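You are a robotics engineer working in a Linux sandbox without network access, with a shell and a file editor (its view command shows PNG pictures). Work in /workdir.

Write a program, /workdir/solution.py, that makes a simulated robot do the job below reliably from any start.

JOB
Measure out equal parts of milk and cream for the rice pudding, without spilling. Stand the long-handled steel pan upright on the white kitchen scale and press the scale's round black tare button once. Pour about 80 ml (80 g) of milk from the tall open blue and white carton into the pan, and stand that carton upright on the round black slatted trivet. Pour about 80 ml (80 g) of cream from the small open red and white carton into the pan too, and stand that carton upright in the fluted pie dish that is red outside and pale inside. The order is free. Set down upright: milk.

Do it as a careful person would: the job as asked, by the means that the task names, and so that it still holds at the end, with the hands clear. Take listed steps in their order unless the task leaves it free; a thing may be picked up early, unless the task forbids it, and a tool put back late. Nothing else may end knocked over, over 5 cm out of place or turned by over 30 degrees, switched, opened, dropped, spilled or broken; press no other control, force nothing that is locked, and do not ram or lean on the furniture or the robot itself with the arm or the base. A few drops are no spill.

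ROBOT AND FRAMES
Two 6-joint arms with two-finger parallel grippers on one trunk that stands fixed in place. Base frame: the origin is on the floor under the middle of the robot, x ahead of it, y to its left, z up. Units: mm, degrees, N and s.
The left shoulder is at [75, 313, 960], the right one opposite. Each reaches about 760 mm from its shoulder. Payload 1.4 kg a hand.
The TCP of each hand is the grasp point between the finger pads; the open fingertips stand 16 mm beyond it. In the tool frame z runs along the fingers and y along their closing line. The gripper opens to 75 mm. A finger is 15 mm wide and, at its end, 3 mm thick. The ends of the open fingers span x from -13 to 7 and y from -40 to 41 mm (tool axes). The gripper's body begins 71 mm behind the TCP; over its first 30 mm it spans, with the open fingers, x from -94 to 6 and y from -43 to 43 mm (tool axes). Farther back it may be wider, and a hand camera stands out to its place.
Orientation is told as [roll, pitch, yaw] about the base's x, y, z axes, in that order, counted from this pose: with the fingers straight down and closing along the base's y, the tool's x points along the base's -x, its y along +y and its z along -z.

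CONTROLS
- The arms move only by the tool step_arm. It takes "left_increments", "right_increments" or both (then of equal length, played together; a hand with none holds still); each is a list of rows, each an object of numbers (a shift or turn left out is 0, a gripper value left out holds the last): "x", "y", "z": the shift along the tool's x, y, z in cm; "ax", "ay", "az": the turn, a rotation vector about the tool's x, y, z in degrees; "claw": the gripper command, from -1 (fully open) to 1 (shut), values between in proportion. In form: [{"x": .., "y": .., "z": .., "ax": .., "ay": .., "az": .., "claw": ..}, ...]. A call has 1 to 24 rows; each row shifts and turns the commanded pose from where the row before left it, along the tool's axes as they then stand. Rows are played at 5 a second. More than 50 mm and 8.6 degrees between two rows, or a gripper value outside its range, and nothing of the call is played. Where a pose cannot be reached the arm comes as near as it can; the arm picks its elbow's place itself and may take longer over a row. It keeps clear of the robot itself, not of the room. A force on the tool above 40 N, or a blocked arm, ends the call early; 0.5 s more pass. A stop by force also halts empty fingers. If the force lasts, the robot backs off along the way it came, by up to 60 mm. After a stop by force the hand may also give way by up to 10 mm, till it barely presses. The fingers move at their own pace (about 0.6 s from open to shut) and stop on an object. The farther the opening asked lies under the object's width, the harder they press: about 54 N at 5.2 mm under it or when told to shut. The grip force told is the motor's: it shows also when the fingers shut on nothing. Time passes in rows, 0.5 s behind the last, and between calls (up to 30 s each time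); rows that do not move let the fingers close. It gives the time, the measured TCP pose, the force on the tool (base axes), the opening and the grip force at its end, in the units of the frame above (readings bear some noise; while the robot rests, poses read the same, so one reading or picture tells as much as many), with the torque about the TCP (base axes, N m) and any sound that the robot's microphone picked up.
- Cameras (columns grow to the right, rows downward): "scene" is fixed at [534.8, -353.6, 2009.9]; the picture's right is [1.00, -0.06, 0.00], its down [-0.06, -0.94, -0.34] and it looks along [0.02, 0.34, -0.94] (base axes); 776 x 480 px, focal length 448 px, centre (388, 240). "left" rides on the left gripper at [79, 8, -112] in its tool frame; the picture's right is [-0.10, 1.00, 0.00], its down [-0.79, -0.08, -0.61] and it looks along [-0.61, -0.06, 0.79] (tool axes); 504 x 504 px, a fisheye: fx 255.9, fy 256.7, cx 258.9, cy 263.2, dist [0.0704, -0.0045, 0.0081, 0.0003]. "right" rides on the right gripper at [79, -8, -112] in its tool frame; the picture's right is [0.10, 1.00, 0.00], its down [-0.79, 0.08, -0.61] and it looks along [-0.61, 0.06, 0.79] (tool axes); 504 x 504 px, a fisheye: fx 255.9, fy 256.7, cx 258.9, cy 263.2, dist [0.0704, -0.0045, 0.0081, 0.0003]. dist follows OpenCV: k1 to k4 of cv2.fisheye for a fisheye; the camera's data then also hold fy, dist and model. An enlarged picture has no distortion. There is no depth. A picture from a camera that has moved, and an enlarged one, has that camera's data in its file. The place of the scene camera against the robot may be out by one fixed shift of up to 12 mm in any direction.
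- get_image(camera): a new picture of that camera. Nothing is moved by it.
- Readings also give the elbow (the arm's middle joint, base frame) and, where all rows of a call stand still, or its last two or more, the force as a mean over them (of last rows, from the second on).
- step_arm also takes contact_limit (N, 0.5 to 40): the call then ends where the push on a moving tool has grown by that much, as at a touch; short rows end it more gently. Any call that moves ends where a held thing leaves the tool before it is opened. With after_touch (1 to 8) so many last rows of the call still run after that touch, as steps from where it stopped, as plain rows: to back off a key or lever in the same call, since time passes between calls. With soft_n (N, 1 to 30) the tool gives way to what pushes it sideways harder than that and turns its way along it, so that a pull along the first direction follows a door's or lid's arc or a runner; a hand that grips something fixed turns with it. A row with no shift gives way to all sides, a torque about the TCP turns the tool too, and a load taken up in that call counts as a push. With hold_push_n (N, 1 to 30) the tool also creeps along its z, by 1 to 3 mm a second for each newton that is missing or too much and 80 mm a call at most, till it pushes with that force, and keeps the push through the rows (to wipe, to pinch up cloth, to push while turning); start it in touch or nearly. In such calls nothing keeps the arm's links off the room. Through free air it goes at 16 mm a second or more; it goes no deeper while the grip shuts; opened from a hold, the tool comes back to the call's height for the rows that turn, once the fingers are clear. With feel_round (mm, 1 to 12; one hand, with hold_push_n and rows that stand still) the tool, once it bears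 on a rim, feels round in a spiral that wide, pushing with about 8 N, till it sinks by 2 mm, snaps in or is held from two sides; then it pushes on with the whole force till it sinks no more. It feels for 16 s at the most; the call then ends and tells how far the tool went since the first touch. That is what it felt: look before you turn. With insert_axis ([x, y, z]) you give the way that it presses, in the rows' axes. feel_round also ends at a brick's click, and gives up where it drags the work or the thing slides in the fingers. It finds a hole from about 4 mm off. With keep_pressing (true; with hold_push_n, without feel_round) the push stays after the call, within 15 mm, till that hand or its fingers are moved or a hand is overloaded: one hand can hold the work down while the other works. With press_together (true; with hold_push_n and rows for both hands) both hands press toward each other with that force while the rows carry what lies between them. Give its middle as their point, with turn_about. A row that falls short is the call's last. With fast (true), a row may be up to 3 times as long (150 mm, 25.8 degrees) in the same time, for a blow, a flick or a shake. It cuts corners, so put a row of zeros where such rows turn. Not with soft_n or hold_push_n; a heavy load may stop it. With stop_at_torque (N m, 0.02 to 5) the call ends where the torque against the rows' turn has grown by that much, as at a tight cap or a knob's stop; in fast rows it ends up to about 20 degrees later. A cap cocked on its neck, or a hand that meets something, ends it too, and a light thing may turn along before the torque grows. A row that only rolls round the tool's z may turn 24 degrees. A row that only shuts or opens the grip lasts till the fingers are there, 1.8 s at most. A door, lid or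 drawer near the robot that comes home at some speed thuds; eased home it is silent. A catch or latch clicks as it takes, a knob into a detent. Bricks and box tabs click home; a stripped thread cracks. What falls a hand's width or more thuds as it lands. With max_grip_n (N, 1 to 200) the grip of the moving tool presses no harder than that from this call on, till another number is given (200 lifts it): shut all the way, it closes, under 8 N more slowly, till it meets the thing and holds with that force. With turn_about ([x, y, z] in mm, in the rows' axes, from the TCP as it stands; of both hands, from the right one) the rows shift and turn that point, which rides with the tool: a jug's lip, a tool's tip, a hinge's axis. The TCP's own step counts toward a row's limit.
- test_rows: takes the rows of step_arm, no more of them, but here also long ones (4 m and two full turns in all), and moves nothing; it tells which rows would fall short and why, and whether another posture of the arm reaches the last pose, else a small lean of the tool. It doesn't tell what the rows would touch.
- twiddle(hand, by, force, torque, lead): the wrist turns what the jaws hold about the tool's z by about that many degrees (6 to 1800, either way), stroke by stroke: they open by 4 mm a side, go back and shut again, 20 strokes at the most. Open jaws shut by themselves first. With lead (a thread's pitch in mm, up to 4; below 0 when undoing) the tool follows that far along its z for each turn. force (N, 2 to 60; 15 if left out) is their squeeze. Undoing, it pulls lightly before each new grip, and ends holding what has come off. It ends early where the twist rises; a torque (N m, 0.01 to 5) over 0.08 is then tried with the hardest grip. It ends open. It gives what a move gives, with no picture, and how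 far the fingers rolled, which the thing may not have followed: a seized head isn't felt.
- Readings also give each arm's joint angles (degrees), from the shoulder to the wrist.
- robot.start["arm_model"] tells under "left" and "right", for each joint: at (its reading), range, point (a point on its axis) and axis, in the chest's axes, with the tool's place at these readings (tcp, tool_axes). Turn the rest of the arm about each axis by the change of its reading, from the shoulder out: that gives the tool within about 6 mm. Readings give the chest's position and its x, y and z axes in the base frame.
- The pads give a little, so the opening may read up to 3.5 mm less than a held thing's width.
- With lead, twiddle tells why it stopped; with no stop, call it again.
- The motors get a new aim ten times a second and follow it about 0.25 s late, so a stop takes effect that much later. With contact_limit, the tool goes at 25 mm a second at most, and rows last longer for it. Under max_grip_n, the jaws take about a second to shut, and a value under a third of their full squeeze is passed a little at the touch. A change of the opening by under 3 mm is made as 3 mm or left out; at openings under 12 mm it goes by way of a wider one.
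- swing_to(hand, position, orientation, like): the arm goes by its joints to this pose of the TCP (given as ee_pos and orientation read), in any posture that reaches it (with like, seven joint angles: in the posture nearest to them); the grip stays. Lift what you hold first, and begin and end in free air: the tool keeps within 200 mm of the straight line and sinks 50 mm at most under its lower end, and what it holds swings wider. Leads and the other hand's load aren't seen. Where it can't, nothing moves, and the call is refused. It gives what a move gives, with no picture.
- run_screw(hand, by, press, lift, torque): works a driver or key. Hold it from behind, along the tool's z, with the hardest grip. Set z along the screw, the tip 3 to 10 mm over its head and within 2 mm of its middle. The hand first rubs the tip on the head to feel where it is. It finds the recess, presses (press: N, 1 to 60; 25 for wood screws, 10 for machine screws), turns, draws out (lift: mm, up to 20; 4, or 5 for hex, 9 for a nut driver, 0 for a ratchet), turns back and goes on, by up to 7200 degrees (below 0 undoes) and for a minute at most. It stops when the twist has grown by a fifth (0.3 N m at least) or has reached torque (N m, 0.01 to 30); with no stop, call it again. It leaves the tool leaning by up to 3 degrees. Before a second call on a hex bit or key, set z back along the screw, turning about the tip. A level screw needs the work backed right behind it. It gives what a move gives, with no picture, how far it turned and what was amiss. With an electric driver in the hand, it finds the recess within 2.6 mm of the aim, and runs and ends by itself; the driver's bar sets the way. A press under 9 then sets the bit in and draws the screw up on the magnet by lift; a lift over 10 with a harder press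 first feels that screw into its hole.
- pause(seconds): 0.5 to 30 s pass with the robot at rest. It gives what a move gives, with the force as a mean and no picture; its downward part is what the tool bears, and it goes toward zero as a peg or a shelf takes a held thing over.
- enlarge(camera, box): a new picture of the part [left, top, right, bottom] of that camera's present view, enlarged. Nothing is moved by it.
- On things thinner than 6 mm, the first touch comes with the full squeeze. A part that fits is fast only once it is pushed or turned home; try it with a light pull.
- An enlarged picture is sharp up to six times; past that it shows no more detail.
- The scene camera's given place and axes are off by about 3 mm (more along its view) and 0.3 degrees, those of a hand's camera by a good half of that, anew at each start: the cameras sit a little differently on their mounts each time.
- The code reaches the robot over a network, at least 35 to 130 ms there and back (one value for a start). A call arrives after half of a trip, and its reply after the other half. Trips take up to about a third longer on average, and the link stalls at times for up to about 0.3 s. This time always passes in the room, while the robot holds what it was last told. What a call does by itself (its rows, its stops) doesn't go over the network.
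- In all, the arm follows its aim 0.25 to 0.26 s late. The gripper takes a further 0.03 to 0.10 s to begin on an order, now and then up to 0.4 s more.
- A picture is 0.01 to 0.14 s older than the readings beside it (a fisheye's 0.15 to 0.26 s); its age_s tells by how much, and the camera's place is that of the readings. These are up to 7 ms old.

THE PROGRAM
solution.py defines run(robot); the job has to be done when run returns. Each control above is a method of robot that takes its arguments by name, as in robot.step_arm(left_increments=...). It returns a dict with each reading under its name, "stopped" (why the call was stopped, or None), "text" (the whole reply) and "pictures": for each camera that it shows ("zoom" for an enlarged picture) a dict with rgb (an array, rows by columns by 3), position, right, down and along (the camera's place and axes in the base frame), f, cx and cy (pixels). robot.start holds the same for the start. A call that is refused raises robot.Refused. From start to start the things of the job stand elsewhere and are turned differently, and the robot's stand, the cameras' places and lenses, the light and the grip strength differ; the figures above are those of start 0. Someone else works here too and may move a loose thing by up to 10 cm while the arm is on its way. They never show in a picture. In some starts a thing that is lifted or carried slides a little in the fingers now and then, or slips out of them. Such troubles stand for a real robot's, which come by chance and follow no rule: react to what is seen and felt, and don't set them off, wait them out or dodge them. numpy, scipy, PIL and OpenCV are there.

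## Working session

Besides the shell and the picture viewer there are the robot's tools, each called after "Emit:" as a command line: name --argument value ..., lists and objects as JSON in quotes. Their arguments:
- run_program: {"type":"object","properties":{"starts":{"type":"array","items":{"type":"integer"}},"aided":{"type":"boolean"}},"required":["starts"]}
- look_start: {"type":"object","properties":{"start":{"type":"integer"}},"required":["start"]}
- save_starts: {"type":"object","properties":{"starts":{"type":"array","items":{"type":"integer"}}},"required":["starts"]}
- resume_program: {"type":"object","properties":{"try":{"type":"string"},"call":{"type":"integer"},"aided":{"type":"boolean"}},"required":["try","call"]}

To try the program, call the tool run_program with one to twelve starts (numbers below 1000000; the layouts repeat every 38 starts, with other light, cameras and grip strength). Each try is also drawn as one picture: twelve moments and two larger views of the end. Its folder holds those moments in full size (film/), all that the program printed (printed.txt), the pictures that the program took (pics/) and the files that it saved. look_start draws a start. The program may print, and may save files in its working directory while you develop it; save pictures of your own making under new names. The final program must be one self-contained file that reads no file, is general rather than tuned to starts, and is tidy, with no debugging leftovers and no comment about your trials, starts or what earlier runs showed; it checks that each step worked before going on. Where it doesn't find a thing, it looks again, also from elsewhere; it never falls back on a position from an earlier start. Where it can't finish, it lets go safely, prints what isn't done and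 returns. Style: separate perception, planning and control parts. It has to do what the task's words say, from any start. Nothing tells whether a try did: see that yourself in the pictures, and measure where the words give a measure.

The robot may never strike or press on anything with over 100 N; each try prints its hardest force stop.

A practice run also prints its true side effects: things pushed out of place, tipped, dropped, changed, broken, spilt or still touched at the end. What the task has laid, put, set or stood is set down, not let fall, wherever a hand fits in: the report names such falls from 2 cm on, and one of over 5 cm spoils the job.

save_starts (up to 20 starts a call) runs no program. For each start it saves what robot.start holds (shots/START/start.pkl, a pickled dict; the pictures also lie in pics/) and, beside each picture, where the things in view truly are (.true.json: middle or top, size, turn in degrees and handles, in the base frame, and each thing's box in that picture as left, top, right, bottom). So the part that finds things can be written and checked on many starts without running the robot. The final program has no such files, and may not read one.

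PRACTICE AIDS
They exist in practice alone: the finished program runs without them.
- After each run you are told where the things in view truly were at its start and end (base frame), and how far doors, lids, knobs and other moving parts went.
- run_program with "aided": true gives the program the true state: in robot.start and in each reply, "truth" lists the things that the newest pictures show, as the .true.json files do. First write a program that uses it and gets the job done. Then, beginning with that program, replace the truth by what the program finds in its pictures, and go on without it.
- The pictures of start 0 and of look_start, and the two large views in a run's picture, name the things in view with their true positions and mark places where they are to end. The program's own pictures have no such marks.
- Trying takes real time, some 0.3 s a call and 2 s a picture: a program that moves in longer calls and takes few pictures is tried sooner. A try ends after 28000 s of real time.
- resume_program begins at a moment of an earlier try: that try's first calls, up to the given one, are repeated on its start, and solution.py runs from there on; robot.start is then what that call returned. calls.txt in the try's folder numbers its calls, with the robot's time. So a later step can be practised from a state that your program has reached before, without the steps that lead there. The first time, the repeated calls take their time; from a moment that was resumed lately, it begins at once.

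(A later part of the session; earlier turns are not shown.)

```bash
cd /workdir && cat src/c_perception.py
```

```text
# ---------------------------------------------------------------------------
# Perception
# ---------------------------------------------------------------------------

def camera_pose(picture):
    pose = shift(*picture["position"])
    axes = np.array([picture["right"], picture["down"], picture["along"]]).T
    pose[:3, :3] = Rotation.from_matrix(axes).as_matrix()
    return pose


def sample(image, pixels):
    """Image values at an array of pixels."""
    flat = pixels.reshape(-1, 2).astype(np.float32)
    grid = np.resize(flat, (len(flat) // 512 + 1, 512, 2))
    values = cv2.remap(image, grid, None, cv2.INTER_LINEAR)
    return values.reshape(grid.shape[0] * 512, -1)[:len(flat)].reshape(pixels.shape[:-1] + image.shape[2:])


def ramp(value, low, high):
    return np.clip((value - low) / (high - low), 0.0, 1.0)


def ink(grey, size):
    """The share of light that is taken by dark things narrower than size."""
    return 1.0 - grey / (cv2.morphologyEx(grey, cv2.MORPH_CLOSE, np.ones((size, size))) + 1.0)


class View:
    """A picture of a hand camera, with the joint readings and openings of both arms."""

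    def __init__(self, side, picture, joints, gaps):
        self.side, self.joints, self.gaps = side, joints, gaps
        self.mount = inverse(arm_frames(side, joints[side])[-1]) @ camera_pose(picture)
        self.rgb = np.asarray(picture["rgb"], np.uint8)
        self.focus = np.array([picture["f"], picture.get("fy", picture["f"])])
        self.centre = np.array([picture["cx"], picture["cy"]]) - 0.5
        self.fisheye = picture.get("dist")
        self._maps = {}

    def _stretch(self, angle):
        return np.polyval([*self.fisheye[::-1], 1.0], angle * angle)

    def pixels(self, points):
        """Pixels of points in the camera's frame."""
        if self.fisheye is None:
            return points[..., :2] / np.maximum(points[..., 2:], 1.0) * self.focus + self.centre
        radius = np.hypot(points[..., 0], points[..., 1]) + 1e-9
        angle = np.minimum(np.arctan2(radius, points[..., 2]), 1.6)
        return points[..., :2] * (angle * self._stretch(angle) / radius)[..., None] * self.focus + self.centre

    def rays(self, pixels):
        """Directions of a fisheye's pixels in the camera's frame."""
        flat = (pixels - self.centre) / self.focus
        angle = radius = length(flat) + 1e-9
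        for _ in range(6):
            angle = radius / self._stretch(angle)
        return np.c_[flat * (np.sin(angle) / radius)[:, None], np.cos(angle)]

    def layer(self, name):
        """A map over the picture: "smooth", "clear", "edges", "striped", "spot" or a colour."""
        if name not in self._maps:
            if " or " in name:
                self._maps[name] = np.maximum(*map(self.layer, name.split(" or ")))
            else:
                makers = {"smooth": self._smooth, "clear": self._clear, "edges": self._edges,
                          "striped": self._striped, "spot": self._spot}
                self._maps[name] = makers[name]() if name in makers else self._colour(name)
        return self._maps[name]

    def _smooth(self):
        return 4.0 * (cv2.GaussianBlur(np.float32(self.rgb), (0, 0), 0.7) + 8.0) ** 0.75

    def _clear(self):
        """Where neither the gripper nor the lens's border is in the way."""
        hidden = np.zeros(self.rgb.shape[:2], np.uint8)
        inner = self.gaps[self.side] / 2
        finger = np.array([(8, inner - 1, 17), (-14, inner - 1, 17), (8, inner + 4, 17), (8, inner - 1, -70),
                           (-94, inner - 1, -70), (8, inner + 26, -66), (-60, inner + 26, -66)], float)
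        body = np.array(list(itertools.product((-94, 8), (-60, 0, 60), (-60, -101, -140))), float)
        for part in (finger, finger * (1, -1, 1), body):
            outline = self.pixels(carry(inverse(self.mount), part)).clip(-4000, 4000)
            cv2.fillConvexPoly(hidden, cv2.convexHull(outline.astype(np.int32)), 1)
        hidden[[0, -1]] = hidden[:, [0, -1]] = 1
        if self.fisheye is not None:
            rows, columns = np.indices(hidden.shape)
            hidden[np.hypot(columns - self.centre[0], rows - self.centre[1]) > 1.15 * self.focus[0]] = 1
        return 1.0 - cv2.dilate(hidden, np.ones((7, 7), np.uint8)).astype(np.float32)

    def _edges(self):
        """Edge directions as doubled angles, so that clutter averages out."""
        smooth = cv2.GaussianBlur(self.layer("smooth"), (0, 0), 0.7)
        dx, dy = cv2.Sobel(smooth, -1, 1, 0) / 8, cv2.Sobel(smooth, -1, 0, 1) / 8
        xx, yy, xy = (dx * dx).mean(2), (dy * dy).mean(2), (dx * dy).mean(2)
        field = np.dstack([xx - yy, 2 * xy]) / (xx + yy + 25.0)[..., None]
        return cv2.GaussianBlur(field, (0, 0), 1.2)

    def _striped(self):
        return ramp(length(cv2.GaussianBlur(self.layer("edges"), (0, 0), 2.0)), 0.1, 0.3)

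    def _spot(self):
        return ink(cv2.GaussianBlur(self.rgb.mean(2, np.float32), (0, 0), 1.0), 25)

    def _colour(self, name):
        red, green, blue = np.moveaxis(cv2.GaussianBlur(np.float32(self.rgb), (0, 0), 1.0) + 8.0, 2, 0)
        if name == "red":
            return ramp(red / np.maximum(green, blue), 2.0, 2.7) * ramp(red, 45.0, 70.0)
        if name == "blue":
            return ramp(blue / red, 1.3, 1.8) * ramp(blue, 35.0, 55.0)
        if name == "pale":
            return ramp(green, 70.0, 120.0) * ramp(green / red, 0.55, 0.7)
        return ramp(-red / green, -1.4, -1.22) * ramp(-green, -220.0, -140.0)


class World:
    """Estimates of the arms' errors and of the things' poses, with their covariance.

    An arm has six joint offsets, a shift of its base and an error of its
    camera's mount. A thing has a pose: in the base frame, or in the frame of
    the tool that holds it.
    """

    ARM_SPREAD = [0.7, 0.7, 0.7, 4.0, 2.0, 3.0, 20.0, 6.0, 5.0, 1.5, 1.5, 1.5, 0.17, 0.17, 0.17]
    ARM_DRIFT = [0.08, 0.1, 0.1, 0.18, 0.14, 0.14] + [0.0] * 9
    RESTING = [8.0, 8.0, 0.3, 0.1, 0.1, 5.0]
    GRIPPED = [5.0, 2.5, 5.0, 3.0, 6.0, 3.0]

    def __init__(self):
        self.slots = {side: np.arange(15) + 15 * k for k, side in enumerate(SIDES)}
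        self.slots.update({name: np.arange(6) + 30 + 6 * k for k, name in enumerate(MODELS)})
        self.mean = np.zeros(30 + 6 * len(MODELS))
        self.covariance = np.diag(np.square(self.ARM_SPREAD * 2 + self.RESTING * len(MODELS)))
        self.anchor, self.holder = {}, {}

    def part(self, name, state=None):
        return (self.mean if state is None else state)[self.slots[name]]

    def frames(self, side, joints, state=None):
        """The true frames of an arm at the given readings."""
        error = self.part(side, state)
        return [shift(*error[6:9]) @ frame for frame in arm_frames(side, joints + error[:6])]

    def tool(self, side, joints, state=None):
        return self.frames(side, joints, state)[-1]

    def joints(self, side, tool):
        """The readings at which the tool truly has the given poses."""
        error = self.part(side)
        return arm_joints(side, shift(*-error[6:9]) @ tool) - error[:6]

    def camera(self, view, state=None):
        error = to_pose(self.part(view.side, state)[9:])
        return self.tool(view.side, view.joints[view.side], state) @ error @ view.mount

    def pose(self, name, state=None):
        """A thing's pose in the base frame, or in the tool's frame if it is held."""
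        error = to_pose(self.part(name, state))
        pose = error @ self.anchor[name]
        if name not in self.holder:
            pose[:3, 3] = self.anchor[name][:3, 3] + error[:3, 3]
        return pose

    def frame(self, name, view, state=None):
        """The frame in which a thing's pose is given, at the time of a view."""
        side = self.holder.get(name)
        return self.tool(side, view.joints[side], state) if side else np.eye(4)

    def placed(self, name, view, state=None):
        """A thing's pose in the base frame at the time of a view."""
        return self.frame(name, view, state) @ self.pose(name, state)

    def seen(self, name, view, state=None):
        """A thing's pose in the frame of a view's camera."""
        return inverse(self.camera(view, state)) @ self.placed(name, view, state)

    def resting(self):
        return [name for name in self.anchor if name not in self.holder]

    def copy(self):
        twin = World()
        twin.adopt(self)
        return twin

    def adopt(self, twin):
        self.mean, self.covariance = twin.mean.copy(), twin.covariance.copy()
        self.anchor, self.holder = dict(twin.anchor), dict(twin.holder)

    def put(self, name, pose, holder=None):
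        """Start a new estimate of a thing's pose."""
        slot = self.slots[name]
        self.anchor[name], self.mean[slot] = pose, 0.0
        self.covariance[slot] = self.covariance[:, slot] = 0.0
        self.covariance[slot, slot] = np.square(self.GRIPPED if holder else self.RESTING)
        self.holder.pop(name, None)
        if holder:
            self.holder[name] = holder

    def drift(self):
        """Allow for the arms' errors changing with posture and load, and for things shifting."""
        for name, slot in self.slots.items():
            spread = self.ARM_DRIFT if name in SIDES else self.GRIPPED if name in self.holder else self.RESTING
            self.covariance[slot, slot] += np.square(spread) * (1.0 if name in SIDES else 0.05)

    def slope(self, function, state, slots):
        """Value of a function of the state, and its slope in the given entries."""
        value = function(state)
        steps = 0.01 * np.eye(len(state))[slots]
        return value, np.stack([function(state + step) - value for step in steps], -1) / 0.01

    def refine(self, state, measures):
        """One robust Gauss-Newton step; measures are (slots, slope, error, weight)."""
        information = np.linalg.inv(self.covariance)
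        pull = information @ (self.mean - state)
        for slots, slope, error, weight in measures:
            information[np.ix_(slots, slots)] += slope.T @ (slope * weight[:, None])
            pull[slots] += slope.T @ (weight * error)
        covariance = np.linalg.inv(information)
        return state + covariance @ pull, (covariance + covariance.T) / 2


def features(view):
    """The rays to the distinct spots of a picture, and the words that describe them."""
    grey = (16.0 * np.sqrt(view.rgb.mean(2))).clip(0, 255).astype(np.uint8)
    sift = cv2.SIFT_create(1200, contrastThreshold=0.015)
    spots, words = sift.detectAndCompute(grey, view.layer("clear").astype(np.uint8))
    if len(spots) < 3:
        return np.zeros((3, 3)), np.zeros((3, 128))
    return view.rays(np.array([spot.pt for spot in spots]) - 0.25), np.sqrt(words / (words.sum(1)[:, None] + 1e-6))


def match(first, second):
    """Pairs of rays to the same features in two pictures."""
    unlike = 1.0 - first[1] @ second[1].T
    best, nearest = unlike.argmin(1), np.partition(unlike, 1, axis=1)
    good = (unlike.argmin(0)[best] == np.arange(len(best))) & (nearest[:, 0] < 0.6 * nearest[:, 1])
    return np.stack([first[0][good], second[0][best[good]]], 1)


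def calibrate(world, views):
    """Find the arms' errors from the condition that rays to one feature meet.

    What is left over at each view is put down to a small turn of its camera.
    """
    found = [features(view) for view in views]
    pairs = {(i, j): match(found[i], found[j]) for i, j in itertools.combinations(range(len(views)), 2)}
    pairs = {key: rays for key, rays in pairs.items() if len(rays) >= 10}
    if not pairs:
        raise Trouble("the hand cameras show too little to calibrate the arms")
    numbers, rays = np.repeat(list(pairs), [len(rays) for rays in pairs.values()], 0), np.vstack(list(pairs.values()))

    def misses(state, turns=np.eye(4)):
        cameras = (np.array([world.camera(view, state) for view in views]) @ turns)[numbers]
        directions = np.einsum("nkij,nkj->nki", cameras[..., :3, :3], rays)
        normals = np.cross((cameras[:, 0] - cameras[:, 1])[:, None, :3, 3], directions)
        volume = np.sum(normals[:, 0] * directions[:, 1], 1)
        return volume / np.sqrt(np.sum(normals ** 2, (1, 2)) + 1.0) * views[0].focus[0]

    def small_turns(angles):
        return turn("x", angles[0::3]) @ turn("y", angles[1::3]) @ turn("z", angles[2::3])

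    state, slots = world.mean, np.arange(30)
    for width in (25, 20, 15, 10, 7, 5, 3, 2, 1.5, 1, 1, 1, 0.7, 0.7, 0.7):
        miss, slope = world.slope(misses, state, slots)
        weight = 0.15 / (width + miss ** 2 / width) ** 2
        state, covariance = world.refine(state, [(slots, slope, -miss, weight)])
    world.mean, world.covariance = state, covariance
    angles = least_squares(lambda angles: np.r_[misses(state, small_turns(angles)), 3.0 * angles],
                           np.zeros(3 * len(views)), loss="cauchy", f_scale=0.7, max_nfev=12).x
    for view, correction in zip(views, small_turns(angles)):
        view.mount = view.mount @ correction


def outline(edges, seen, view):
    """Pixels and normals of edge points for poses in a camera's frame, and which of them show."""
    eye = -np.einsum("...ji,...j->...i", seen[..., :3, :3], seen[..., :3, 3])[..., None, :] - edges[:, :3]
    shown = (np.sum(eye * edges[:, 6:9], -1) > 0) != (np.sum(eye * edges[:, 9:12], -1) > 0)
    pixels = view.pixels(carry(seen, edges[:, :3]))
    along = view.pixels(carry(seen, edges[:, :3] + edges[:, 3:6])) - pixels
    normals = along[..., ::-1] * (1, -1) / (length(along)[..., None] + 1e-9)
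    return pixels, normals, shown & (sample(view.layer("clear"), pixels) > 0.5)


def edge_score(world, name, edges, poses, views, points=64):
    """How well edges in the pictures run along edges of a thing, for each pose."""
    edges = edges[::max(1, len(edges) // points)]
    total, count = 0.0, 6.0 * len(views)
    for view in views:
        pixels, normals, shown = outline(edges, inverse(world.camera(view)) @ world.frame(name, view) @ poses, view)
        field, (x, y) = sample(view.layer("edges"), pixels), np.moveaxis(normals, -1, 0)
        total += np.sum(shown * (field[..., 0] * (x * x - y * y) + field[..., 1] * 2 * x * y), -1)
        count += shown.sum(-1)
    return np.maximum(total / count, 0.0)


def colour_score(world, patches, poses, views):
    """How well the colours in the pictures suit a model's patches, for each pose."""
    score = np.ones(len(poses))
    for colour, points, share in patches:
        total, count = 0.0, 0.1 * len(points) * len(views)
        for view in views:
            pixels = view.pixels(carry(inverse(world.camera(view)) @ poses, points))
            clear = sample(view.layer("clear"), pixels)
            total += np.sum(clear * sample(view.layer(colour), pixels), -1)
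            count += clear.sum(-1)
        score *= np.minimum(total / count / share, 1.0)
    return score


def grid(centre, reach, step, yaws=(0.0,)):
    """Upright poses around a place."""
    x, y, yaw = table(*[centre[k] + np.arange(-reach[k], reach[k] + 1, step) for k in (0, 1)], yaws)
    return shift(x, y, centre[2]) @ turn("z", yaw)


def search(world, name, views, centre, reach):
    """Upright poses within reach of a place that suit the pictures, the best first."""
    model = MODELS[name]

    def marks(poses):
        return colour_score(world, [(*model.mark, 1.0)], poses, views) if model.mark else np.zeros(len(poses))

    poses = grid(centre, reach, 7.0)
    for rival in set(world.resting()) - {name}:
        inside = MODELS[rival].distance(world.pose(rival), poses[:, :3, 3] + 9.0 * UP) < 15.0
        poses = poses[~inside | (centre[2] > COUNTER + 5.0) | inside.all()]
    scores = colour_score(world, model.patches, poses, views)
    if model.rims is not None:
        likely = scores >= 0.3 * scores.max()
        poses = poses[likely]
        scores = scores[likely] * edge_score(world, name, model.rims, poses, views, 24)
    found, wide = [], 6.0 if model.rims is not None else 30.0
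    for _ in range(5):
        pose = poses[scores.argmax()]
        scores = scores * (length(poses[:, :2, 3] - pose[:2, 3]) > 35.0 + wide)
        for span, step, turns in ((wide, 6.0, np.arange(0.0, model.symmetry or 1.0, 8.0)),
                                  (6.0, 2.0, np.arange(-6.0, 6.1, 2.0) if model.symmetry else np.zeros(1))):
            near = grid(pose[:3, 3], (span, span), step, heading(pose[:3, 0]) + turns)
            fits = edge_score(world, name, model.edges, near, views, 64 if model.rims is None else 200)
            pose = near[(fits * (1.0 + 0.3 * marks(near))).argmax()]
        twins = pose @ turn("z", np.arange(0.0, 360.0, model.symmetry or 360.0))
        found.append((fits.max() * colour_score(world, model.patches, pose[None], views)[0], twins[marks(twins).argmax()]))
    found.sort(key=lambda entry: -entry[0])
    return [pose for score, pose in found if score >= 0.6 * found[0][0]]


def nudge(world, name, views):
    """The pose near a thing's present one whose outline suits the pictures best."""
    model, pose, steps = MODELS[name], world.pose(name), np.arange(-6.0, 7.0)
    if name in world.holder:
        x, z, pitch = table(3.0 * steps, 2.0 * steps, 3.0 * steps)
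        poses = shift(x, 0.0, z) @ turn("y", pitch) @ pose
    else:
        poses = grid(pose[:3, 3], (12.0, 12.0), 2.0, heading(pose[:3, 0]) + (3.0 * steps if model.symmetry else 0.0))
    return poses[edge_score(world, name, model.edges, poses, views, 100).argmax()]


def in_sight(world, name, view, points):
    """Which points of a thing are hidden neither by any of the things nor by the other arm."""
    far = other(view.side)
    rays = between(carry(world.placed(name, view), points), world.camera(view)[:3, 3], np.linspace(0.01, 0.9, 30))
    gaps = ball_distance(rays, arm_balls(world.frames(far, view.joints[far]), view.gaps[far]))
    for thing in world.anchor:
        gaps = np.minimum(gaps, MODELS[thing].distance(world.placed(thing, view), rays) + 11.0 * (thing == name))
    return gaps.min(0) > 0.0


def face_score(world, name, views):
    """How far the part of a thing's face that is in sight shows its colour."""
    colour, points, share = MODELS[name].face
    values = [share] * 4
    for view in views:
        pixels = view.pixels(carry(world.seen(name, view), points))
        shown = in_sight(world, name, view, points + 8.0 * UP) & (sample(view.layer("clear"), pixels) > 0.5)
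        values += list(sample(view.layer(colour), pixels)[shown])
    return min(np.mean(values) / share, 1.0)


def measure_edges(view, pixels, normals, radius):
    """Distance along each normal to the strongest edge nearby that lies square to it, and its strength."""
    offsets, aside = np.arange(-radius - 1.0, radius + 1.1, 0.5), normals[:, None, ::-1] * (0.5, -0.5)
    spots = pixels[:, None] + offsets[:, None] * normals[:, None]
    left, profile, right = (sample(view.layer("smooth"), spots + side * aside) for side in (-1, 0, 1))
    change, offsets = length(profile[:, 2:] - profile[:, :-2]), offsets[1:-1]
    peak = length(right - left)[:, 1:-1] < 0.35 * change + 0.5
    peak[:, 1:-1] &= (change[:, 1:-1] >= change[:, :-2]) & (change[:, 1:-1] >= change[:, 2:])
    peak[:, [0, -1]] = False
    worth = peak * np.sqrt(change) * np.exp(-0.5 * (offsets / radius) ** 2)
    best, rows = worth.argmax(1).clip(1, len(offsets) - 2), np.arange(len(pixels))
    before, top, after = (change[rows, best + k] for k in (-1, 0, 1))
    fraction = np.clip(0.25 * (after - before) / np.maximum(2 * top - before - after, 1e-3), -0.25, 0.25)
    return offsets[best] + fraction, top * peak[rows, best]


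FEW_POINTS, GOOD_FIT, FAIR_FIT, POOR_FIT = 20.0, 0.8, 0.66, 0.5


class Fit(collections.namedtuple("Fit", "world count quality")):
    """A corrected world, the number of distinct outline points in view and their quality, about 1 for a true pose."""

    def evidence(self):
        return self.count * (self.quality - POOR_FIT)


def align(world, name, views):
    """Fit a thing's outline to the pictures."""
    model, fitted, edges = MODELS[name], world.copy(), MODELS[name].edges
    sights = [np.repeat(in_sight(world, name, view, edges[::3, :3]), 3)[:len(edges)] for view in views]
    for radius in (15, 11) * (name in world.holder) + (7, 5, 4, 3, 3, 2, 2):
        measures, count, hits = [], 0.0, 0.0
        for view, sight in zip(views, sights):
            pixels, normals, shown = outline(edges, fitted.seen(name, view), view)
            shown &= sight
            if shown.sum() < 6:
                continue
            points, pixels, normals = edges[shown, :3], pixels[shown], normals[shown]
            error, strength = measure_edges(view, pixels, normals, radius)
            owners = {view.side, name, world.holder.get(name, name)}
            slots = np.sort(np.concatenate([world.slots[owner] for owner in owners]))
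            seen, motion = world.slope(lambda state: world.seen(name, view, state), fitted.mean, slots)
            gradient = np.stack([np.sum((view.pixels(carry(seen, points) + step) - pixels) * normals, 1)
                                 for step in 0.01 * np.eye(3)], 1) / 0.01
            slope = np.einsum("ni,ijk,nj->nk", gradient, motion[:3], np.c_[points, np.ones(len(points))])
            distinct = 1.0 / np.exp(-cdist(pixels, pixels, "sqeuclidean") / 6.0).sum(1)
            weight = distinct * ramp(strength, 4.0, 25.0) / (1.0 + (2.0 * error / radius) ** 2) ** 2
            measures.append((slots, slope, error, weight * min(1.0, 25.0 / distinct.sum())))
            count, hits = count + distinct.sum(), hits + distinct @ ((abs(error) < 1.3) & (strength > 5.0))
        fitted.mean, fitted.covariance = world.refine(fitted.mean, measures)
    quality = hits / max(count, 1.0) / model.crispness
    return Fit(fitted, count, quality * face_score(fitted, name, views) if model.face else quality)


def best_fit(world, name, views, poses):
    """The best of the fits that begin at the given poses."""
    fits = []
    for pose in poses:
        trial = world.copy()
        trial.put(name, pose, world.holder.get(name))
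        fits.append(align(trial, name, views))
    return max(fits, key=Fit.evidence)


def detect(world, name, views, enough=FAIR_FIT):
    """Look for a thing around its last place and all over the counter; tells whether it is found."""
    poses = search(world, name, views, (600.0, 0.0, COUNTER), (320.0, 560.0))
    if name in world.anchor:
        poses += [world.pose(name), *search(world, name, views, world.pose(name)[:3, 3], (126.0, 126.0))]
    fit = best_fit(world, name, views, poses)
    found = fit.quality > enough and fit.count > 3.0 * FEW_POINTS
    if found:
        world.adopt(fit.world)
    return found


def track(world, name, views):
    """Follow a known thing, which may have been moved or have slid.

    Gives True if it is seen, False if its place is in plain view and empty, and else None.
    """
    model, pose, fit = MODELS[name], world.pose(name), align(world, name, views)
    if fit.count < FEW_POINTS:
        return None
    doubtful, bar = fit.quality < GOOD_FIT, fit.evidence()
    rivals = [nudge(world, name, views)] if doubtful else []
    if name == "pan":
        spins = fit.world.pose(name) @ turn("z", np.arange(-18.0, 19.0, 2.0))
        best = edge_score(fit.world, name, model.edges, spins, views, 400).argmax()
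        rivals += [spins[best]] if abs(best - len(spins) // 2) > 1 else []
    near = best_fit(world, name, views, rivals) if rivals else fit
    if near.quality > GOOD_FIT and near.evidence() > max(bar, 8.0) + 3.0 + 0.05 * near.count:
        fit, bar = near, near.evidence()
    if doubtful and name not in world.holder:
        poses, period = np.array(search(world, name, views, pose[:3, 3], (126.0, 126.0))), model.symmetry or 1.0
        twists = period * np.round(heading((inverse(pose) @ poses)[:, :3, 0]) / period)
        far = best_fit(world, name, views, poses @ turn("z", -twists))
        twist = abs(heading((inverse(pose) @ far.world.pose(name))[:3, 0]))
        if far.quality > GOOD_FIT and far.evidence() > max(bar, 8.0) + 8.0 + twist / 8.0:
            fit = far
    if fit.quality > FAIR_FIT:
        world.adopt(fit.world)
        return True
    return False if fit.evidence() < -16.0 else None


def follow_print(world, name, earlier, view):
    """Follow a held carton by its print from one picture of its hand to the next; tells whether that worked."""
    model, held, lens = MODELS[name], world.pose(name), view.mount
    rays = match(features(earlier), features(view)) @ lens[:3, :3].T
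    points = np.tile(lens[:3, 3], (len(rays), 1))
    for _ in range(20):
        points = points + model.distance(held, points).clip(max=50.0)[:, None] * rays[:, 0]
    printed = model.distance(held, points) < 0.5
    if printed.sum() < 7:
        return False

    def motion(slide):
        return shift(slide[0], 0.0, slide[1]) @ turn("y", slide[2])

    def misses(slide):
        sights = carry(motion(slide), points[printed]) - lens[:3, 3]
        return (sights / length(sights)[:, None] - rays[printed, 1]) * view.focus[0]

    slide = np.zeros(3)
    for width in (20.0, 4.0, 1.0):
        slide = least_squares(lambda slide: np.r_[misses(slide).ravel(), 0.1 * slide], slide,
                              loss="cauchy", f_scale=width).x
    agreed = length(misses(slide)) < 2.0
    if agreed.sum() < max(6, 0.5 * len(agreed)):
        return False
    world.put(name, motion(slide) @ held, view.side)
    return True


def observe(world, earlier, views):
    """Follow the known things from earlier pictures to new ones; gives those that are seen and those that are gone."""
    world.drift()
    signs = {name: True for old, new in zip(earlier, views) for name in CARTONS
             if world.holder.get(name) == new.side and follow_print(world, name, old, new)}
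    signs.update({name: track(world, name, views) for name in MODELS if name in set(world.anchor) - set(signs)})
    return {name for name in signs if signs[name]}, [name for name in world.resting() if signs[name] is False]


def displaced(before, world):
    """The resting things that stand otherwise than they did before."""
    changes = {name: to_vector(inverse(before.pose(name)) @ world.pose(name)) for name in before.resting()}
    return [name for name, change in changes.items() if length(change[:3]) > 20.0 or abs(change[5]) > 20.0]
```

```bash
cd /workdir && cat src/e_planning.py; cat src/d_display.py | cut -c1-200
```

```text
# ---------------------------------------------------------------------------
# Planning
# ---------------------------------------------------------------------------

JOINT_MIN = np.array([-110.0, -75.0, 22.0, -82.0, 8.0, -116.0])
JOINT_MAX = np.array([110.0, 110.0, 165.0, 84.0, 172.0, 116.0])
OWN_GROUND = np.array([(-100.0, -580.0), (450.0, -580.0), (450.0, 580.0), (-100.0, 580.0)])
COLUMNS = np.array([(-20.0, 0.0, 90.0), (60.0, 300.0, 70.0), (60.0, -300.0, 70.0)])
TIGHT, ROOMY, ELBOW_ROOM, LIFT, STANDOFF = 5.0, 30.0, 32.0, 45.0, 40.0
TILTS = np.array([0.0, 18.0, 35.0, 50.0, 65.0, 80.0, 92.0, 102.0, 109.0, 116.0, 123.0, 130.0])
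CARTON_GRIPS = {"milk": ((115, 14), (115, 6), (130, 14), (130, 6), (115, 24), (130, 34)),
                "cream": ((78, 22), (86, 16), (70, 28), (94, 12), (100, 7), (86, 30), (62, 34))}
HOVER = {"counter": LIFT, "scale": 30.0, "trivet": 30.0, "dish": 62.0}


def footprints(world):
    """Points of the counter that the job's things show to be free of other things."""
    points = [carry(world.pose(name), MODELS[name].skin) for name in world.resting()]
    if "scale" in world.anchor:
        points.append(carry(world.pose("scale"), PLATFORM + [(250.0, -40.0, 0.0), (250.0, 40.0, 0.0)]))
    return np.vstack(points)[:, :2]


class Room:
    """All that one arm has to keep clear of.

    counter holds points whose hull lies on the counter and is free of unknown
    things; the arm stays between that and the robot. joints and gaps are the
    present readings of both arms.
    """

    def __init__(self, world, side, counter, joints, gaps, partner=None):
        frames = world.frames(other(side), joints[other(side)])
        self.world, self.side, self.neighbour = world, side, arm_balls(frames, gaps[other(side)])
        self.partner = partner or Room(world, other(side), counter, joints, gaps, self)
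        self.things = {name: frames[-1] @ world.pose(name) if name in world.holder else world.pose(name)
                       for name in world.anchor if world.holder.get(name) != side}
        self.counter, self.fence = ConvexHull(counter), ConvexHull(np.vstack([OWN_GROUND, counter])).equations

    def overhang(self, points):
        """How far points lie outside the known part of the counter."""
        return (points @ self.counter.equations[:, :2].T + self.counter.equations[:, 2]).max(-1)

    def balls(self, joints, gap, load=None):
        """The balls of the arm, after those of its load; a load is (name, pose in the tool's frame)."""
        frames = self.world.frames(self.side, joints)
        balls = arm_balls(frames, gap)
        if load:
            skin = np.pad(carry(load[1], MODELS[load[0]].skin), ((0, 0), (0, 1)))
            balls = np.concatenate([place_balls(frames[-1], skin), balls], -2)
        return balls

    def _clearance(self, joints, gap, load, touched):
        balls = self.balls(joints, gap, load)
        points, working = balls[..., :3], len(MODELS[load[0]].skin) if load else FINGER_BALLS
        fence = -(points[..., :2] @ self.fence[:, :2].T + self.fence[:, 2]).max(-1)
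        nearest = np.minimum(fence + 15.0, ball_distance(points, self.neighbour[COARSE_BALLS]) - ELBOW_ROOM)
        for x, y, radius in COLUMNS:
            nearest[:, :-6] = np.minimum(nearest[:, :-6], length(points[:, :-6, :2] - (x, y)) - radius)
        for name in ("counter", *self.things):
            if load and name == load[0]:
                continue
            gaps = points[..., 2] - COUNTER if name == "counter" else MODELS[name].distance(self.things[name], points)
            if name in touched:
                gaps[:, :working] = np.inf
            nearest = np.minimum(nearest, gaps)
        return (nearest - balls[..., 3]).min(-1)

    def measure(self, tools, gap, load=None, touched=(), whole=0):
        """Clearance in mm and the joints' slack in degrees at tool poses.

        The load, or else the fingers, may touch the things named in touched.
        With whole, paths whose first so many poses are not all in reach are skipped.
        """
        joints = self.world.joints(self.side, tools)
        slack = np.nan_to_num(np.minimum(joints - JOINT_MIN, JOINT_MAX - joints).min(-1), nan=-1.0)
        usable = slack > 0
        if whole:
            usable &= usable[..., :whole].all(-1, keepdims=True)
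        clearance, chosen = np.full(slack.shape, -999.0), joints[usable]
        if len(chosen):
            parts = np.array_split(chosen, len(chosen) // 400 + 1)
            clearance[usable] = np.concatenate([self._clearance(part, gap, load, touched) for part in parts])
        return clearance, slack

    def cost(self, tools, gap, load=None, touched=(), whole=0):
        """How cramped and strained tool poses are; infinite where they are impossible."""
        clearance, slack = self.measure(tools, gap, load, touched, whole)
        cost = ((ROOMY - clearance).clip(0) / 8.0) ** 2 + ((15.0 - slack).clip(0) / 7.0) ** 2
        return np.where(clearance > TIGHT, cost, np.inf)

    def display_lookouts(self):
        return Lookouts(self, carry(self.things["scale"], DISPLAY[None])[0], (28.0, 38.0, 48.0, 60.0), (10.0, -8.0))

    def facing(self, point):
        """The heading from this arm's shoulder to a point."""
        return heading(point[:2] - COLUMNS[1 + SIDES.index(self.side), :2])


class Lookouts:
    """Tool poses from which an arm's camera has a clear sight of a point.

    rises are the angles of the sight over the counter, and the tool points lower by one of two dips.
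    """

    def __init__(self, room, target, rises, dips):
        azimuth, rise, distance, twist, dip = table(
            np.arange(-120.0, 121.0, 12.0), rises, (270.0, 330.0, 400.0, 470.0), (0.0, -25.0, 25.0), dips)
        eyes = target - distance[:, None] * hand_pose(yaw=azimuth, dip=rise)[:, :3, 2]
        tools = hand_pose(*eyes.T, azimuth + twist, (rise + dip).clip(max=75.0)) @ shift(*-LENS)
        costs = room.cost(tools, OPENING) + (distance / np.sin(np.radians(rise)) / 400.0) ** 2
        chosen = np.arange(0, len(costs), 6) + costs.reshape(-1, 6).argmin(1)
        chosen = chosen[costs[chosen] < 9.0]
        self.tools, self.costs = tools[chosen], costs[chosen]
        self.rays = between(target, eyes[chosen], np.linspace(0.1, 1.0, 14))
        self.balls = room.balls(room.world.joints(room.side, self.tools), OPENING)[:, COARSE_BALLS]
        self.sight = np.full(len(chosen), np.inf)
        for name, pose in room.things.items():
            if len(chosen) and MODELS[name].distance(pose, target[None])[0] > 10.0:
                self.sight = np.minimum(self.sight, MODELS[name].distance(pose, self.rays).min(0) + 15.0)

    def rank(self, screens, neighbours):
        """The cost of the best lookout, and the good ones in order, given balls that hide and balls to keep off."""
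        if not len(self.tools):
            return np.inf, []
        screens, neighbours = (balls.reshape(-1, 4)[::2] for balls in (screens, neighbours))
        sight = np.minimum(self.sight, ball_distance(self.rays, screens).min(0))
        costs = self.costs + np.where(sight > 20.0, ((50.0 - sight).clip(0) / 10.0) ** 2, np.inf)
        balls = self.balls[np.isfinite(costs)]
        gaps = (ball_distance(balls[..., :3], neighbours) - balls[..., 3]).min(1)
        costs[np.isfinite(costs)] += np.where(gaps > 50.0, ((75.0 - gaps).clip(0) / 12.0) ** 2, np.inf)
        chosen = []
        for k in costs.argsort()[:np.isfinite(costs).sum()]:
            if len(chosen) < 4 and all(length(self.rays[3, k] - self.rays[3, j]) > 25.0 for j in chosen):
                chosen.append(k)
        return costs.min(), list(self.tools[chosen])


SWEEP = np.array([1.0, 1.0, 1.0, 3.0, 3.0, 2.0])


def span(start, end):
    """The length of a move between hand states, with turns counted by their sweep."""
    return length((end - start) * SWEEP)


def shortest_chain(states, tolls, passable):
    """The numbers of the states on the cheapest way from the first to the second, or None.

    A link is only tested once it lies on the cheapest way.
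    """
    count = len(states)
    spans, near = cKDTree(states * SWEEP).query(states * SWEEP, min(count, 18))
    firsts = np.repeat(np.arange(count), near.shape[1])
    links = csr_matrix((spans.ravel() * (tolls[firsts] + tolls[near.ravel()]), (firsts, near.ravel())), (count, count))
    links, tested = links.maximum(links.T), {}
    for _ in range(300):
        costs, before = dijkstra(links, indices=0, return_predecessors=True)
        if costs[1] > 1e6:
            break
        chain = [1]
        while chain[0]:
            chain.insert(0, before[chain[0]])
        for a, b in set(zip(chain, chain[1:])) - set(tested):
            tested[a, b] = passable(states[a], states[b])
            if not tested[a, b]:
                links[a, b] = links[b, a] = 1e7
        if all(tested[link] for link in zip(chain, chain[1:])):
            return chain
    return None


def tighten(states, price, passable, nudges):
    """Make a way cheaper by dropping and nudging its inner states."""
    states = list(states)
    for turn_number, nudge in enumerate(nudges):
        if len(states) > 2:
            k = 1 + turn_number % (len(states) - 2)
            before, state, after = states[k - 1:k + 2]
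            now = price(before, state) + price(state, after)
            if price(before, after) < now + 40.0 and passable(before, after):
                del states[k]
            elif (price(before, state + nudge) + price(state + nudge, after) < now
                  and passable(before, state + nudge) and passable(state + nudge, after)):
                states[k] = state + nudge
    return np.array(states)


def route(room, start, goal, gap, load, random):
    """Hand states from one tool pose to another, joined by straight moves through free room.

    A load is kept low and over the counter where that is possible.
    """
    ends = np.array([hand_state(start), hand_state(goal)])
    spare = room.measure(np.array([start, goal]), gap, load)[0].clip(-100.0) - 3.0
    wide = np.array([190.0, 190.0, 30.0, 40.0, 0.0 if load else 20.0, 0.0])

    def free(states):
        allowed = (spare + 0.2 * length(states[:, None, :3] - ends[:, :3])).min(1).clip(max=margin)
        return room.measure(hand_pose(*states.T), gap, load)[0] >= allowed

    def passable(a, b):
        return free(between(a, b, np.linspace(0.0, 1.0, int(span(a, b) / 14.0) + 3)[1:])).all()

    def tolls(states):
        if not load:
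            return np.ones(len(states))
        overhang = room.overhang((hand_pose(*states.T) @ load[1])[:, :2, 3])
        return 1.0 + (states[:, 2] - ends[:, 2].max()).clip(0) / 40.0 + (overhang.clip(0) / 20.0) ** 2

    def price(a, b):
        return span(a, b) * tolls(between(a, b, np.linspace(0.0, 1.0, 9))).mean()

    for margin, count in ((ROOMY - 4.0, 2500), (20.0, 7000), (13.0, 12000)):
        if passable(*ends):
            return ends
        states = random.uniform(ends.min(0) - wide, ends.max(0) + wide, (count, 6))
        states[:, 2] += (150.0 if load else 220.0) * random.random(count) ** 2
        nearby = np.repeat(ends, 100, 0) + random.normal(0.0, 0.2, (200, 6)) * wide + (0, 0, 25, 0, 0, 0)
        states = np.vstack([nearby, states])
        states = np.vstack([ends, states[free(states)]])
        chain = shortest_chain(states, tolls(states), passable)
        if chain:
            return tighten(states[chain], price, passable, random.normal(0.0, 0.12, (400 if load else 60, 6)) * wide)
    raise Setback(f"the {room.side} arm finds no free way")


def grips(name, faces=4):
    """Tool poses in a thing's frame that hold it, and how unwelcome each is.

    The pan is pinched at its rim, away from its handle and its lip. A carton
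    is taken by two faces.
    """
    if name == "pan":
        place, hand, dip = table(np.r_[45:226:10, 315], (-1.0, 1.0), (22.0, 27.0, 35.0))
        poses = (turn("z", place + 90.0 * hand) @ shift(5.5, -62.8 * hand, 61.0)
                 @ turn("x", 10.0 * hand) @ hand_pose(dip=dip))
        return poses, abs(dip - 27.0) / 3.0
    face, k = table(90.0 * np.arange(faces), np.arange(len(CARTON_GRIPS[name])))
    height, dip = np.array(CARTON_GRIPS[name], float)[k].T
    return turn("z", face) @ hand_pose(-4.0, 0.0, height, dip=dip), 0.25 * k


def opening(name):
    return 34.0 if name == "pan" else OPENING


def ways_out(name, held):
    """Shifts in a gripping tool's frame that just take its open fingers clear of the thing."""
    grip = inverse(held)
    if name == "pan":
        return [42.0 * held[:3, 2]]
    back = -UP * (MODELS[name].width / 2 + 28.0) / length(grip[:2, 2])
    return [back] if name == "milk" else [back, held[:3, 2] * (MODELS[name].lip[2] + 24.0 - grip[2, 3])]


def drawn_back(tool, way, beyond):
    """A gripping tool drawn back along a way out, and farther by so many mm."""
    return tool @ shift(*np.multiply.outer(way, 1.0 + np.asarray(beyond) / length(way)))


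def plan_way_out(room, name, pose, held, beyond):
    """The cost of the best way out from a grip on a thing that stands at a pose, and that way."""
    things, ways = room.things, ways_out(name, held)
    room.things = {**things, name: pose}
    tools = [drawn_back(pose @ inverse(held), way, (-length(way), 0.0, beyond)) for way in ways]
    costs = room.cost(np.array(tools), opening(name), None, (name,), 3).max(1) + 0.5 * np.arange(len(ways))
    room.things = things
    return costs.min(), ways[costs.argmin()]


def handling_cost(room, name, poses, held, stand=None):
    """The cost of leaving a thing at each pose on a stand or, with no stand, of taking it from there."""
    touched = ("counter", stand) if stand else ("counter", *room.things)
    tools = shift(z=np.array([0.0, HOVER.get(stand, LIFT)])) @ (poses @ inverse(held))[:, None]
    cost = room.cost(tools, MODELS[name].width, (name, held), touched, 2).max(1)
    for k in np.flatnonzero(np.isfinite(cost)):
        cost[k] = max(cost[k], plan_way_out(room, name, poses[k], held, 20.0 if stand else STANDOFF)[0])
    return cost


def plan_stand(room, name, held, stand):
    """The cost of standing a held thing on its stand, and its pose there in the stand's frame."""
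    base = room.things[stand]
    facing = room.facing(base[:3, 3]) - heading(base[:3, 0])
    if stand == "scale":
        yaw, offset = table(np.arange(-70.0, 71.0, 7.0), (0.0, 12.0, 24.0))
        poses = shift(*PLATFORM) @ turn("z", facing) @ shift(-offset) @ turn("z", yaw - facing)
        unwelcome = (yaw / 22.0) ** 2 + (offset / 10.0) ** 2
    else:
        offsets, height = ((0.0, 20.0, 35.0, 50.0), DISH_FLOOR) if stand == "dish" else ((0.0, 12.0, 24.0), TRIVET_TOP)
        azimuth, offset = table(facing + np.arange(-75.0, 76.0, 12.5), offsets)
        poses = turn("z", azimuth) @ shift(-offset, 0.0, height) @ turn("z", -heading(inverse(held)[:3, 2]))
        unwelcome = 3.0 * (offset / offsets[-1]) ** 2
    costs = unwelcome + handling_cost(room, name, base @ poses, held, stand)
    return costs.min(), poses[costs.argmin()]


def pouring(name, pan, way, tilts):
    """Poses of a carton tilted over the pan; way is (heading of the pour, the carton's spin, lip's height)."""
    model, (direction, spin, height) = MODELS[name], way
    attitude, angle = turn("z", direction) @ turn("y", tilts), np.radians(tilts)
    lowest = model.lip[2] * np.cos(angle) + (0.55 * model.width - model.lip[0]) * np.sin(angle)
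    z = np.maximum(PAN_HEIGHT + height + np.interp(tilts, (50.0, 70.0, 90.0), (42.0, 14.0, 0.0)), lowest + LIFT - 10.0)
    before = np.interp(tilts, (0.0, 50.0, 90.0), (135.0, 32.0, 18.0))
    lip = shift(*pan[:3, 3]) @ turn("z", direction) @ shift(-before, 0.0, z) @ turn("z", -direction)
    return lip @ attitude @ shift(*-model.lip) @ turn("z", spin)


def plan_pour(room, name, held):
    """The best way to pour from a held carton as cost, way, greatest tilt and the poses for the watching hand."""
    model, pan, load = MODELS[name], room.things["pan"], (name, held)
    direction, twist, height = table(np.arange(0.0, 360.0, 12.0), (-90, -75, -60, -40, 40, 60, 75, 90),
                                     (40.0, 52.0, 66.0, 82.0))
    ways = np.c_[direction, twist - heading(inverse(held)[:3, 2]), height]
    cartons = pouring(name, pan, ways.T[:, :, None], TILTS)
    tools = cartons @ inverse(held)
    costs = room.cost(tools, model.width, load, (), np.sum(TILTS < 105.0))
    likely = np.isfinite(costs[:, 0])
    lips = (cartons[likely] @ turn("z", -ways[likely, 1:2]) @ shift(*model.lip))[..., None, :3, 3]
    stream = carry(inverse(tools[likely]), lips - np.outer(np.arange(0.0, 120.0, 8.0), UP))
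    dry = ball_distance(stream, hand_balls(model.width)).min(-1) + np.interp(TILTS, (50.0, 80.0), (20.0, 0.0))
    costs[likely] += np.where(dry > 5.0, ((20.0 - dry).clip(0) / 6.0) ** 2, np.inf)
    left_inside = model.width / 2000.0 * (model.width / 2 - 11.0) ** 2 / np.tan(np.radians((TILTS - 90.0).clip(0.1)))
    costs = np.maximum.accumulate(costs, axis=1) + np.where(TILTS > 100.0, (left_inside / 16.0) ** 2, np.inf)
    costs += ((height[:, None] - 40.0) / 16.0) ** 2
    best = np.inf, None, None, None
    for k in costs.min(1).argsort():
        if costs[k].min() + 1.0 >= best[0]:
            break
        last = costs[k].argmin()
        sweep = room.balls(room.world.joints(room.side, tools[k, :last + 1]), model.width, load)
        watching, lookouts = room.partner.display_lookouts.rank(sweep[3:], sweep)
        best = min(best, (costs[k, last] + watching, ways[k], TILTS[last], lookouts), key=lambda entry: entry[0])
    return best


def onward_cost(room, name, held, stand, pour):
    """The cost of what is to be done with a held thing."""
    cost = plan_stand(room, name, held, stand)[0] if stand in room.things else 0.0
    if pour and np.isfinite(cost):
        cost += plan_pour(room, name, held)[0]
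    return cost


def plan_grip(first, name, stand, pour):
    """The cost, arm and grip that best serve to take a thing, pour from it if need be and stand it."""
    (poses, unwelcome), best = grips(name), (np.inf, None, None)
    for room in (first, first.partner):
        costs = unwelcome + [handling_cost(room, name, room.things[name][None], inverse(grip))[0] for grip in poses]
        for k in costs.argsort():
            if costs[k] < best[0]:
                cost = costs[k] + onward_cost(room, name, inverse(poses[k]), stand, pour)
                best = min(best, (cost, room.side, poses[k]), key=lambda entry: entry[0])
    return best


def plan_spot(room, name, held, stand=None, pour=False):
    """The cost of leaving a held thing on a free spot from where it can be taken better, and its pose there."""
    x, y = table(*map(np.arange, room.counter.min_bound, room.counter.max_bound, (35.0, 35.0)))
    free = room.overhang(np.c_[x, y]) < -25.0
    for rival in set(room.things) - {name}:
        free &= MODELS[rival].distance(room.things[rival], np.c_[x, y, np.full(len(x), COUNTER + 9.0)]) > 55.0
    spot, yaw = table(np.flatnonzero(free), np.arange(0.0, 360.0, 15.0))
    poses = shift(x[spot], y[spot], COUNTER) @ turn("z", yaw)
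    costs = handling_cost(room, name, poses, held, "counter")
    costs += length(poses[:, :2, 3] - room.partner.things[name][:2, 3]) / 100.0
    poses, costs = poses[np.isfinite(costs)], costs[np.isfinite(costs)]
    if stand and len(poses):
        options = [(unwelcome + onward_cost(taker, name, inverse(grip), stand, pour), taker, grip)
                   for taker in (room, room.partner) for grip, unwelcome in zip(*grips(name, faces=1))]
        onward, taker, grip = min(options, key=lambda entry: entry[0])
        ways = turn("z", np.arange(0.0, 360.0, MODELS[name].symmetry)) @ grip
        costs += onward + np.min([handling_cost(taker, name, poses, inverse(way)) for way in ways], 0)
    return (costs.min(), poses[costs.argmin()]) if len(poses) else (np.inf, None)


def over_button(scale, press, heights):
    """Tool poses over the tare button: straight up at first, then back along the fingers."""
    return shift(z=np.minimum(heights, 14.0)) @ scale @ press @ shift(z=np.minimum(14.0 - heights, 0.0))


def plan_press(room):
    """The cost of pressing the tare button, and the tool's pose for it in the scale's frame."""
    scale = room.things["scale"]
    yaw, dip = table(np.arange(-90.0, 91.0, 10.0), (32.0, 40.0, 48.0, 55.0, 62.0))
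    poses = hand_pose(*BUTTON, yaw, dip) @ shift(*-FINGERTIP)
    tools = over_button(scale, poses[:, None], np.array([0.0, 14.0, 40.0, 80.0]))
    costs = room.cost(tools, 0.0, None, ("counter", "scale")).max(1) + ((dip - 55.0) / 10.0) ** 2
    costs += (wrap(yaw + heading(scale[:3, 0]) - room.facing(scale[:3, 3])) / 30.0) ** 2
    return costs.min(), poses[costs.argmin()]


# The figures 0 to 9 and the "g" of the scale's display, in cells of FONT_CELL mm.
FONT = (
    "                                                                                                               ",
    "   ++++.      .+.     .+##+.    .++++.       .++.  +######+    .+++.  .########.  .+##+.    .++++.             ",
    "  ######.   .###+    .######+  .######+     .###.  #######+   .+####. .########. .######+  .######.            ",
    " +##..##+  +####+    ##+  +##  ###..###     ####.  ##+       .##. +##  ..   +##  ##+  +##. ###..##+            ",
    " ##+  .##  ++ +#+    ++.  .##. ++.  .##.   +#+##.  ##+       ##.            ##.  ##+  .##..##.  .##.  .###+.## ",
    " ##.  .##.    +#+         +##       +##   .## ##.  ##++++.   ##. ..        +#+   ##+  +## .##.  .##. .###+#### ",
    ".##.  .##.    +#+        .##+    .++##.   ##. ##.  #######+ .##+####.     .##.   .###+##. .##+  .##. +##   ### ",
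    ".##.   ##.    +#+       +##+     .###+   +#+  ##.  ###..###..###++###     ##+     +#####.  ###++###+ ##+   +## ",
    ".##.   ##.    +##      +##+       .+### .##   ##.  ..   .##+.##+  .##.   .##.    ##+  +##. .####+##. ##+   .## ",
    " ##.  .##.    +##     +##+          .##++##+++###+       ##+.##.   ##.   +##    .##.   ##+   ... ##. ##+   .## ",
    " ##+  .##     +##    +##.     .+#.   ##++#########.++.  .##+ ##+   ##.   ##+    .##.   ##+  .   .##  ###   +## ",
    " +##..##+   ..+##.. .###+++++..###..+##.      ##. .###..###. +##..+##   .##.     ##+  +##. ###..##+  +##+.+### ",
    "  ######.  +#######+.########. +######+       ##.  +######.   +#####.   .##.     .######+  .######    +####+## ",
    "   ++++.   ++++++++. ++++++++.  .++++.        .+.   .++++.     .+++.    .++       .++++.    .++++      ... .## ",
    "                                                                                                     .++   +## ",
    "                                                                                                     .##+.+##. ",
    "                                                                                                      .#####.  ",
    "                                                                                                        ..     ",
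)
FONT_CELL, FONT_ZOOM = 1.22, 3
GLYPHS = np.split(cv2.resize(np.float32([[" .+#".index(cell) for cell in row] for row in FONT]), None,
                             fx=FONT_ZOOM, fy=FONT_ZOOM), 10 * FONT_ZOOM * np.arange(1, 11), axis=1)


def display_ink(world, view, size):
    """The display seen square on at the font's scale, as the share of light that the ink takes."""
    down, right = (np.mgrid[:28 * FONT_ZOOM, :60 * FONT_ZOOM] / FONT_ZOOM - [[[14]], [[30]]]) * FONT_CELL * size
    points = DISPLAY - np.dstack([down, right, 0 * down])
    pixels = view.pixels(carry(world.seen("scale", view), points))
    return ink(sample(cv2.GaussianBlur(view.rgb.mean(2, np.float32), (0, 0), 1.0), pixels), 4 * FONT_ZOOM + 1)


def read_display(world, view):
    """The grams that the display shows, or None if it is not legible."""
    readings = []
    for count, size in ((1, 1.0), (2, 1.0), (3, 0.915)):
        display = display_ink(world, view, size)
        fits = [cv2.matchTemplate(display, glyph, cv2.TM_CCOEFF_NORMED)[FONT_ZOOM:9 * FONT_ZOOM] for glyph in GLYPHS]
        columns = (22.5 - 5 * count) * FONT_ZOOM + np.arange(-3.5 * FONT_ZOOM, 3.6 * FONT_ZOOM)
        slots = [np.array([fit[:, (columns + 10 * k * FONT_ZOOM).astype(int)] for fit in fits[:10]])
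                 for k in range(count)]
        unit = fits[10][:, (columns + (10 * count + 5) * FONT_ZOOM).astype(int)]
        total = unit + sum(slot.max(0) for slot in slots)
        row, column = np.unravel_index(total.argmax(), total.shape)
        figures = [slot[:, row, column] for slot in slots]
        value = int("".join(str(figure.argmax()) for figure in figures))
        clarity = min(unit[row, column], *(figure.max() for figure in figures))
        if clarity > 0.66 and len(str(value)) == count:
            left = int(columns[column])
            dash = display[row + 9 * FONT_ZOOM:row + 10 * FONT_ZOOM, left - 4 * FONT_ZOOM:left - FONT_ZOOM]
            negative = count < 3 and dash.min(1).max() > 0.5 * np.percentile(display, 97)
            readings.append((total.max() - 0.66 * count, -value if negative else value))
    return max(readings)[1] if readings else None
```

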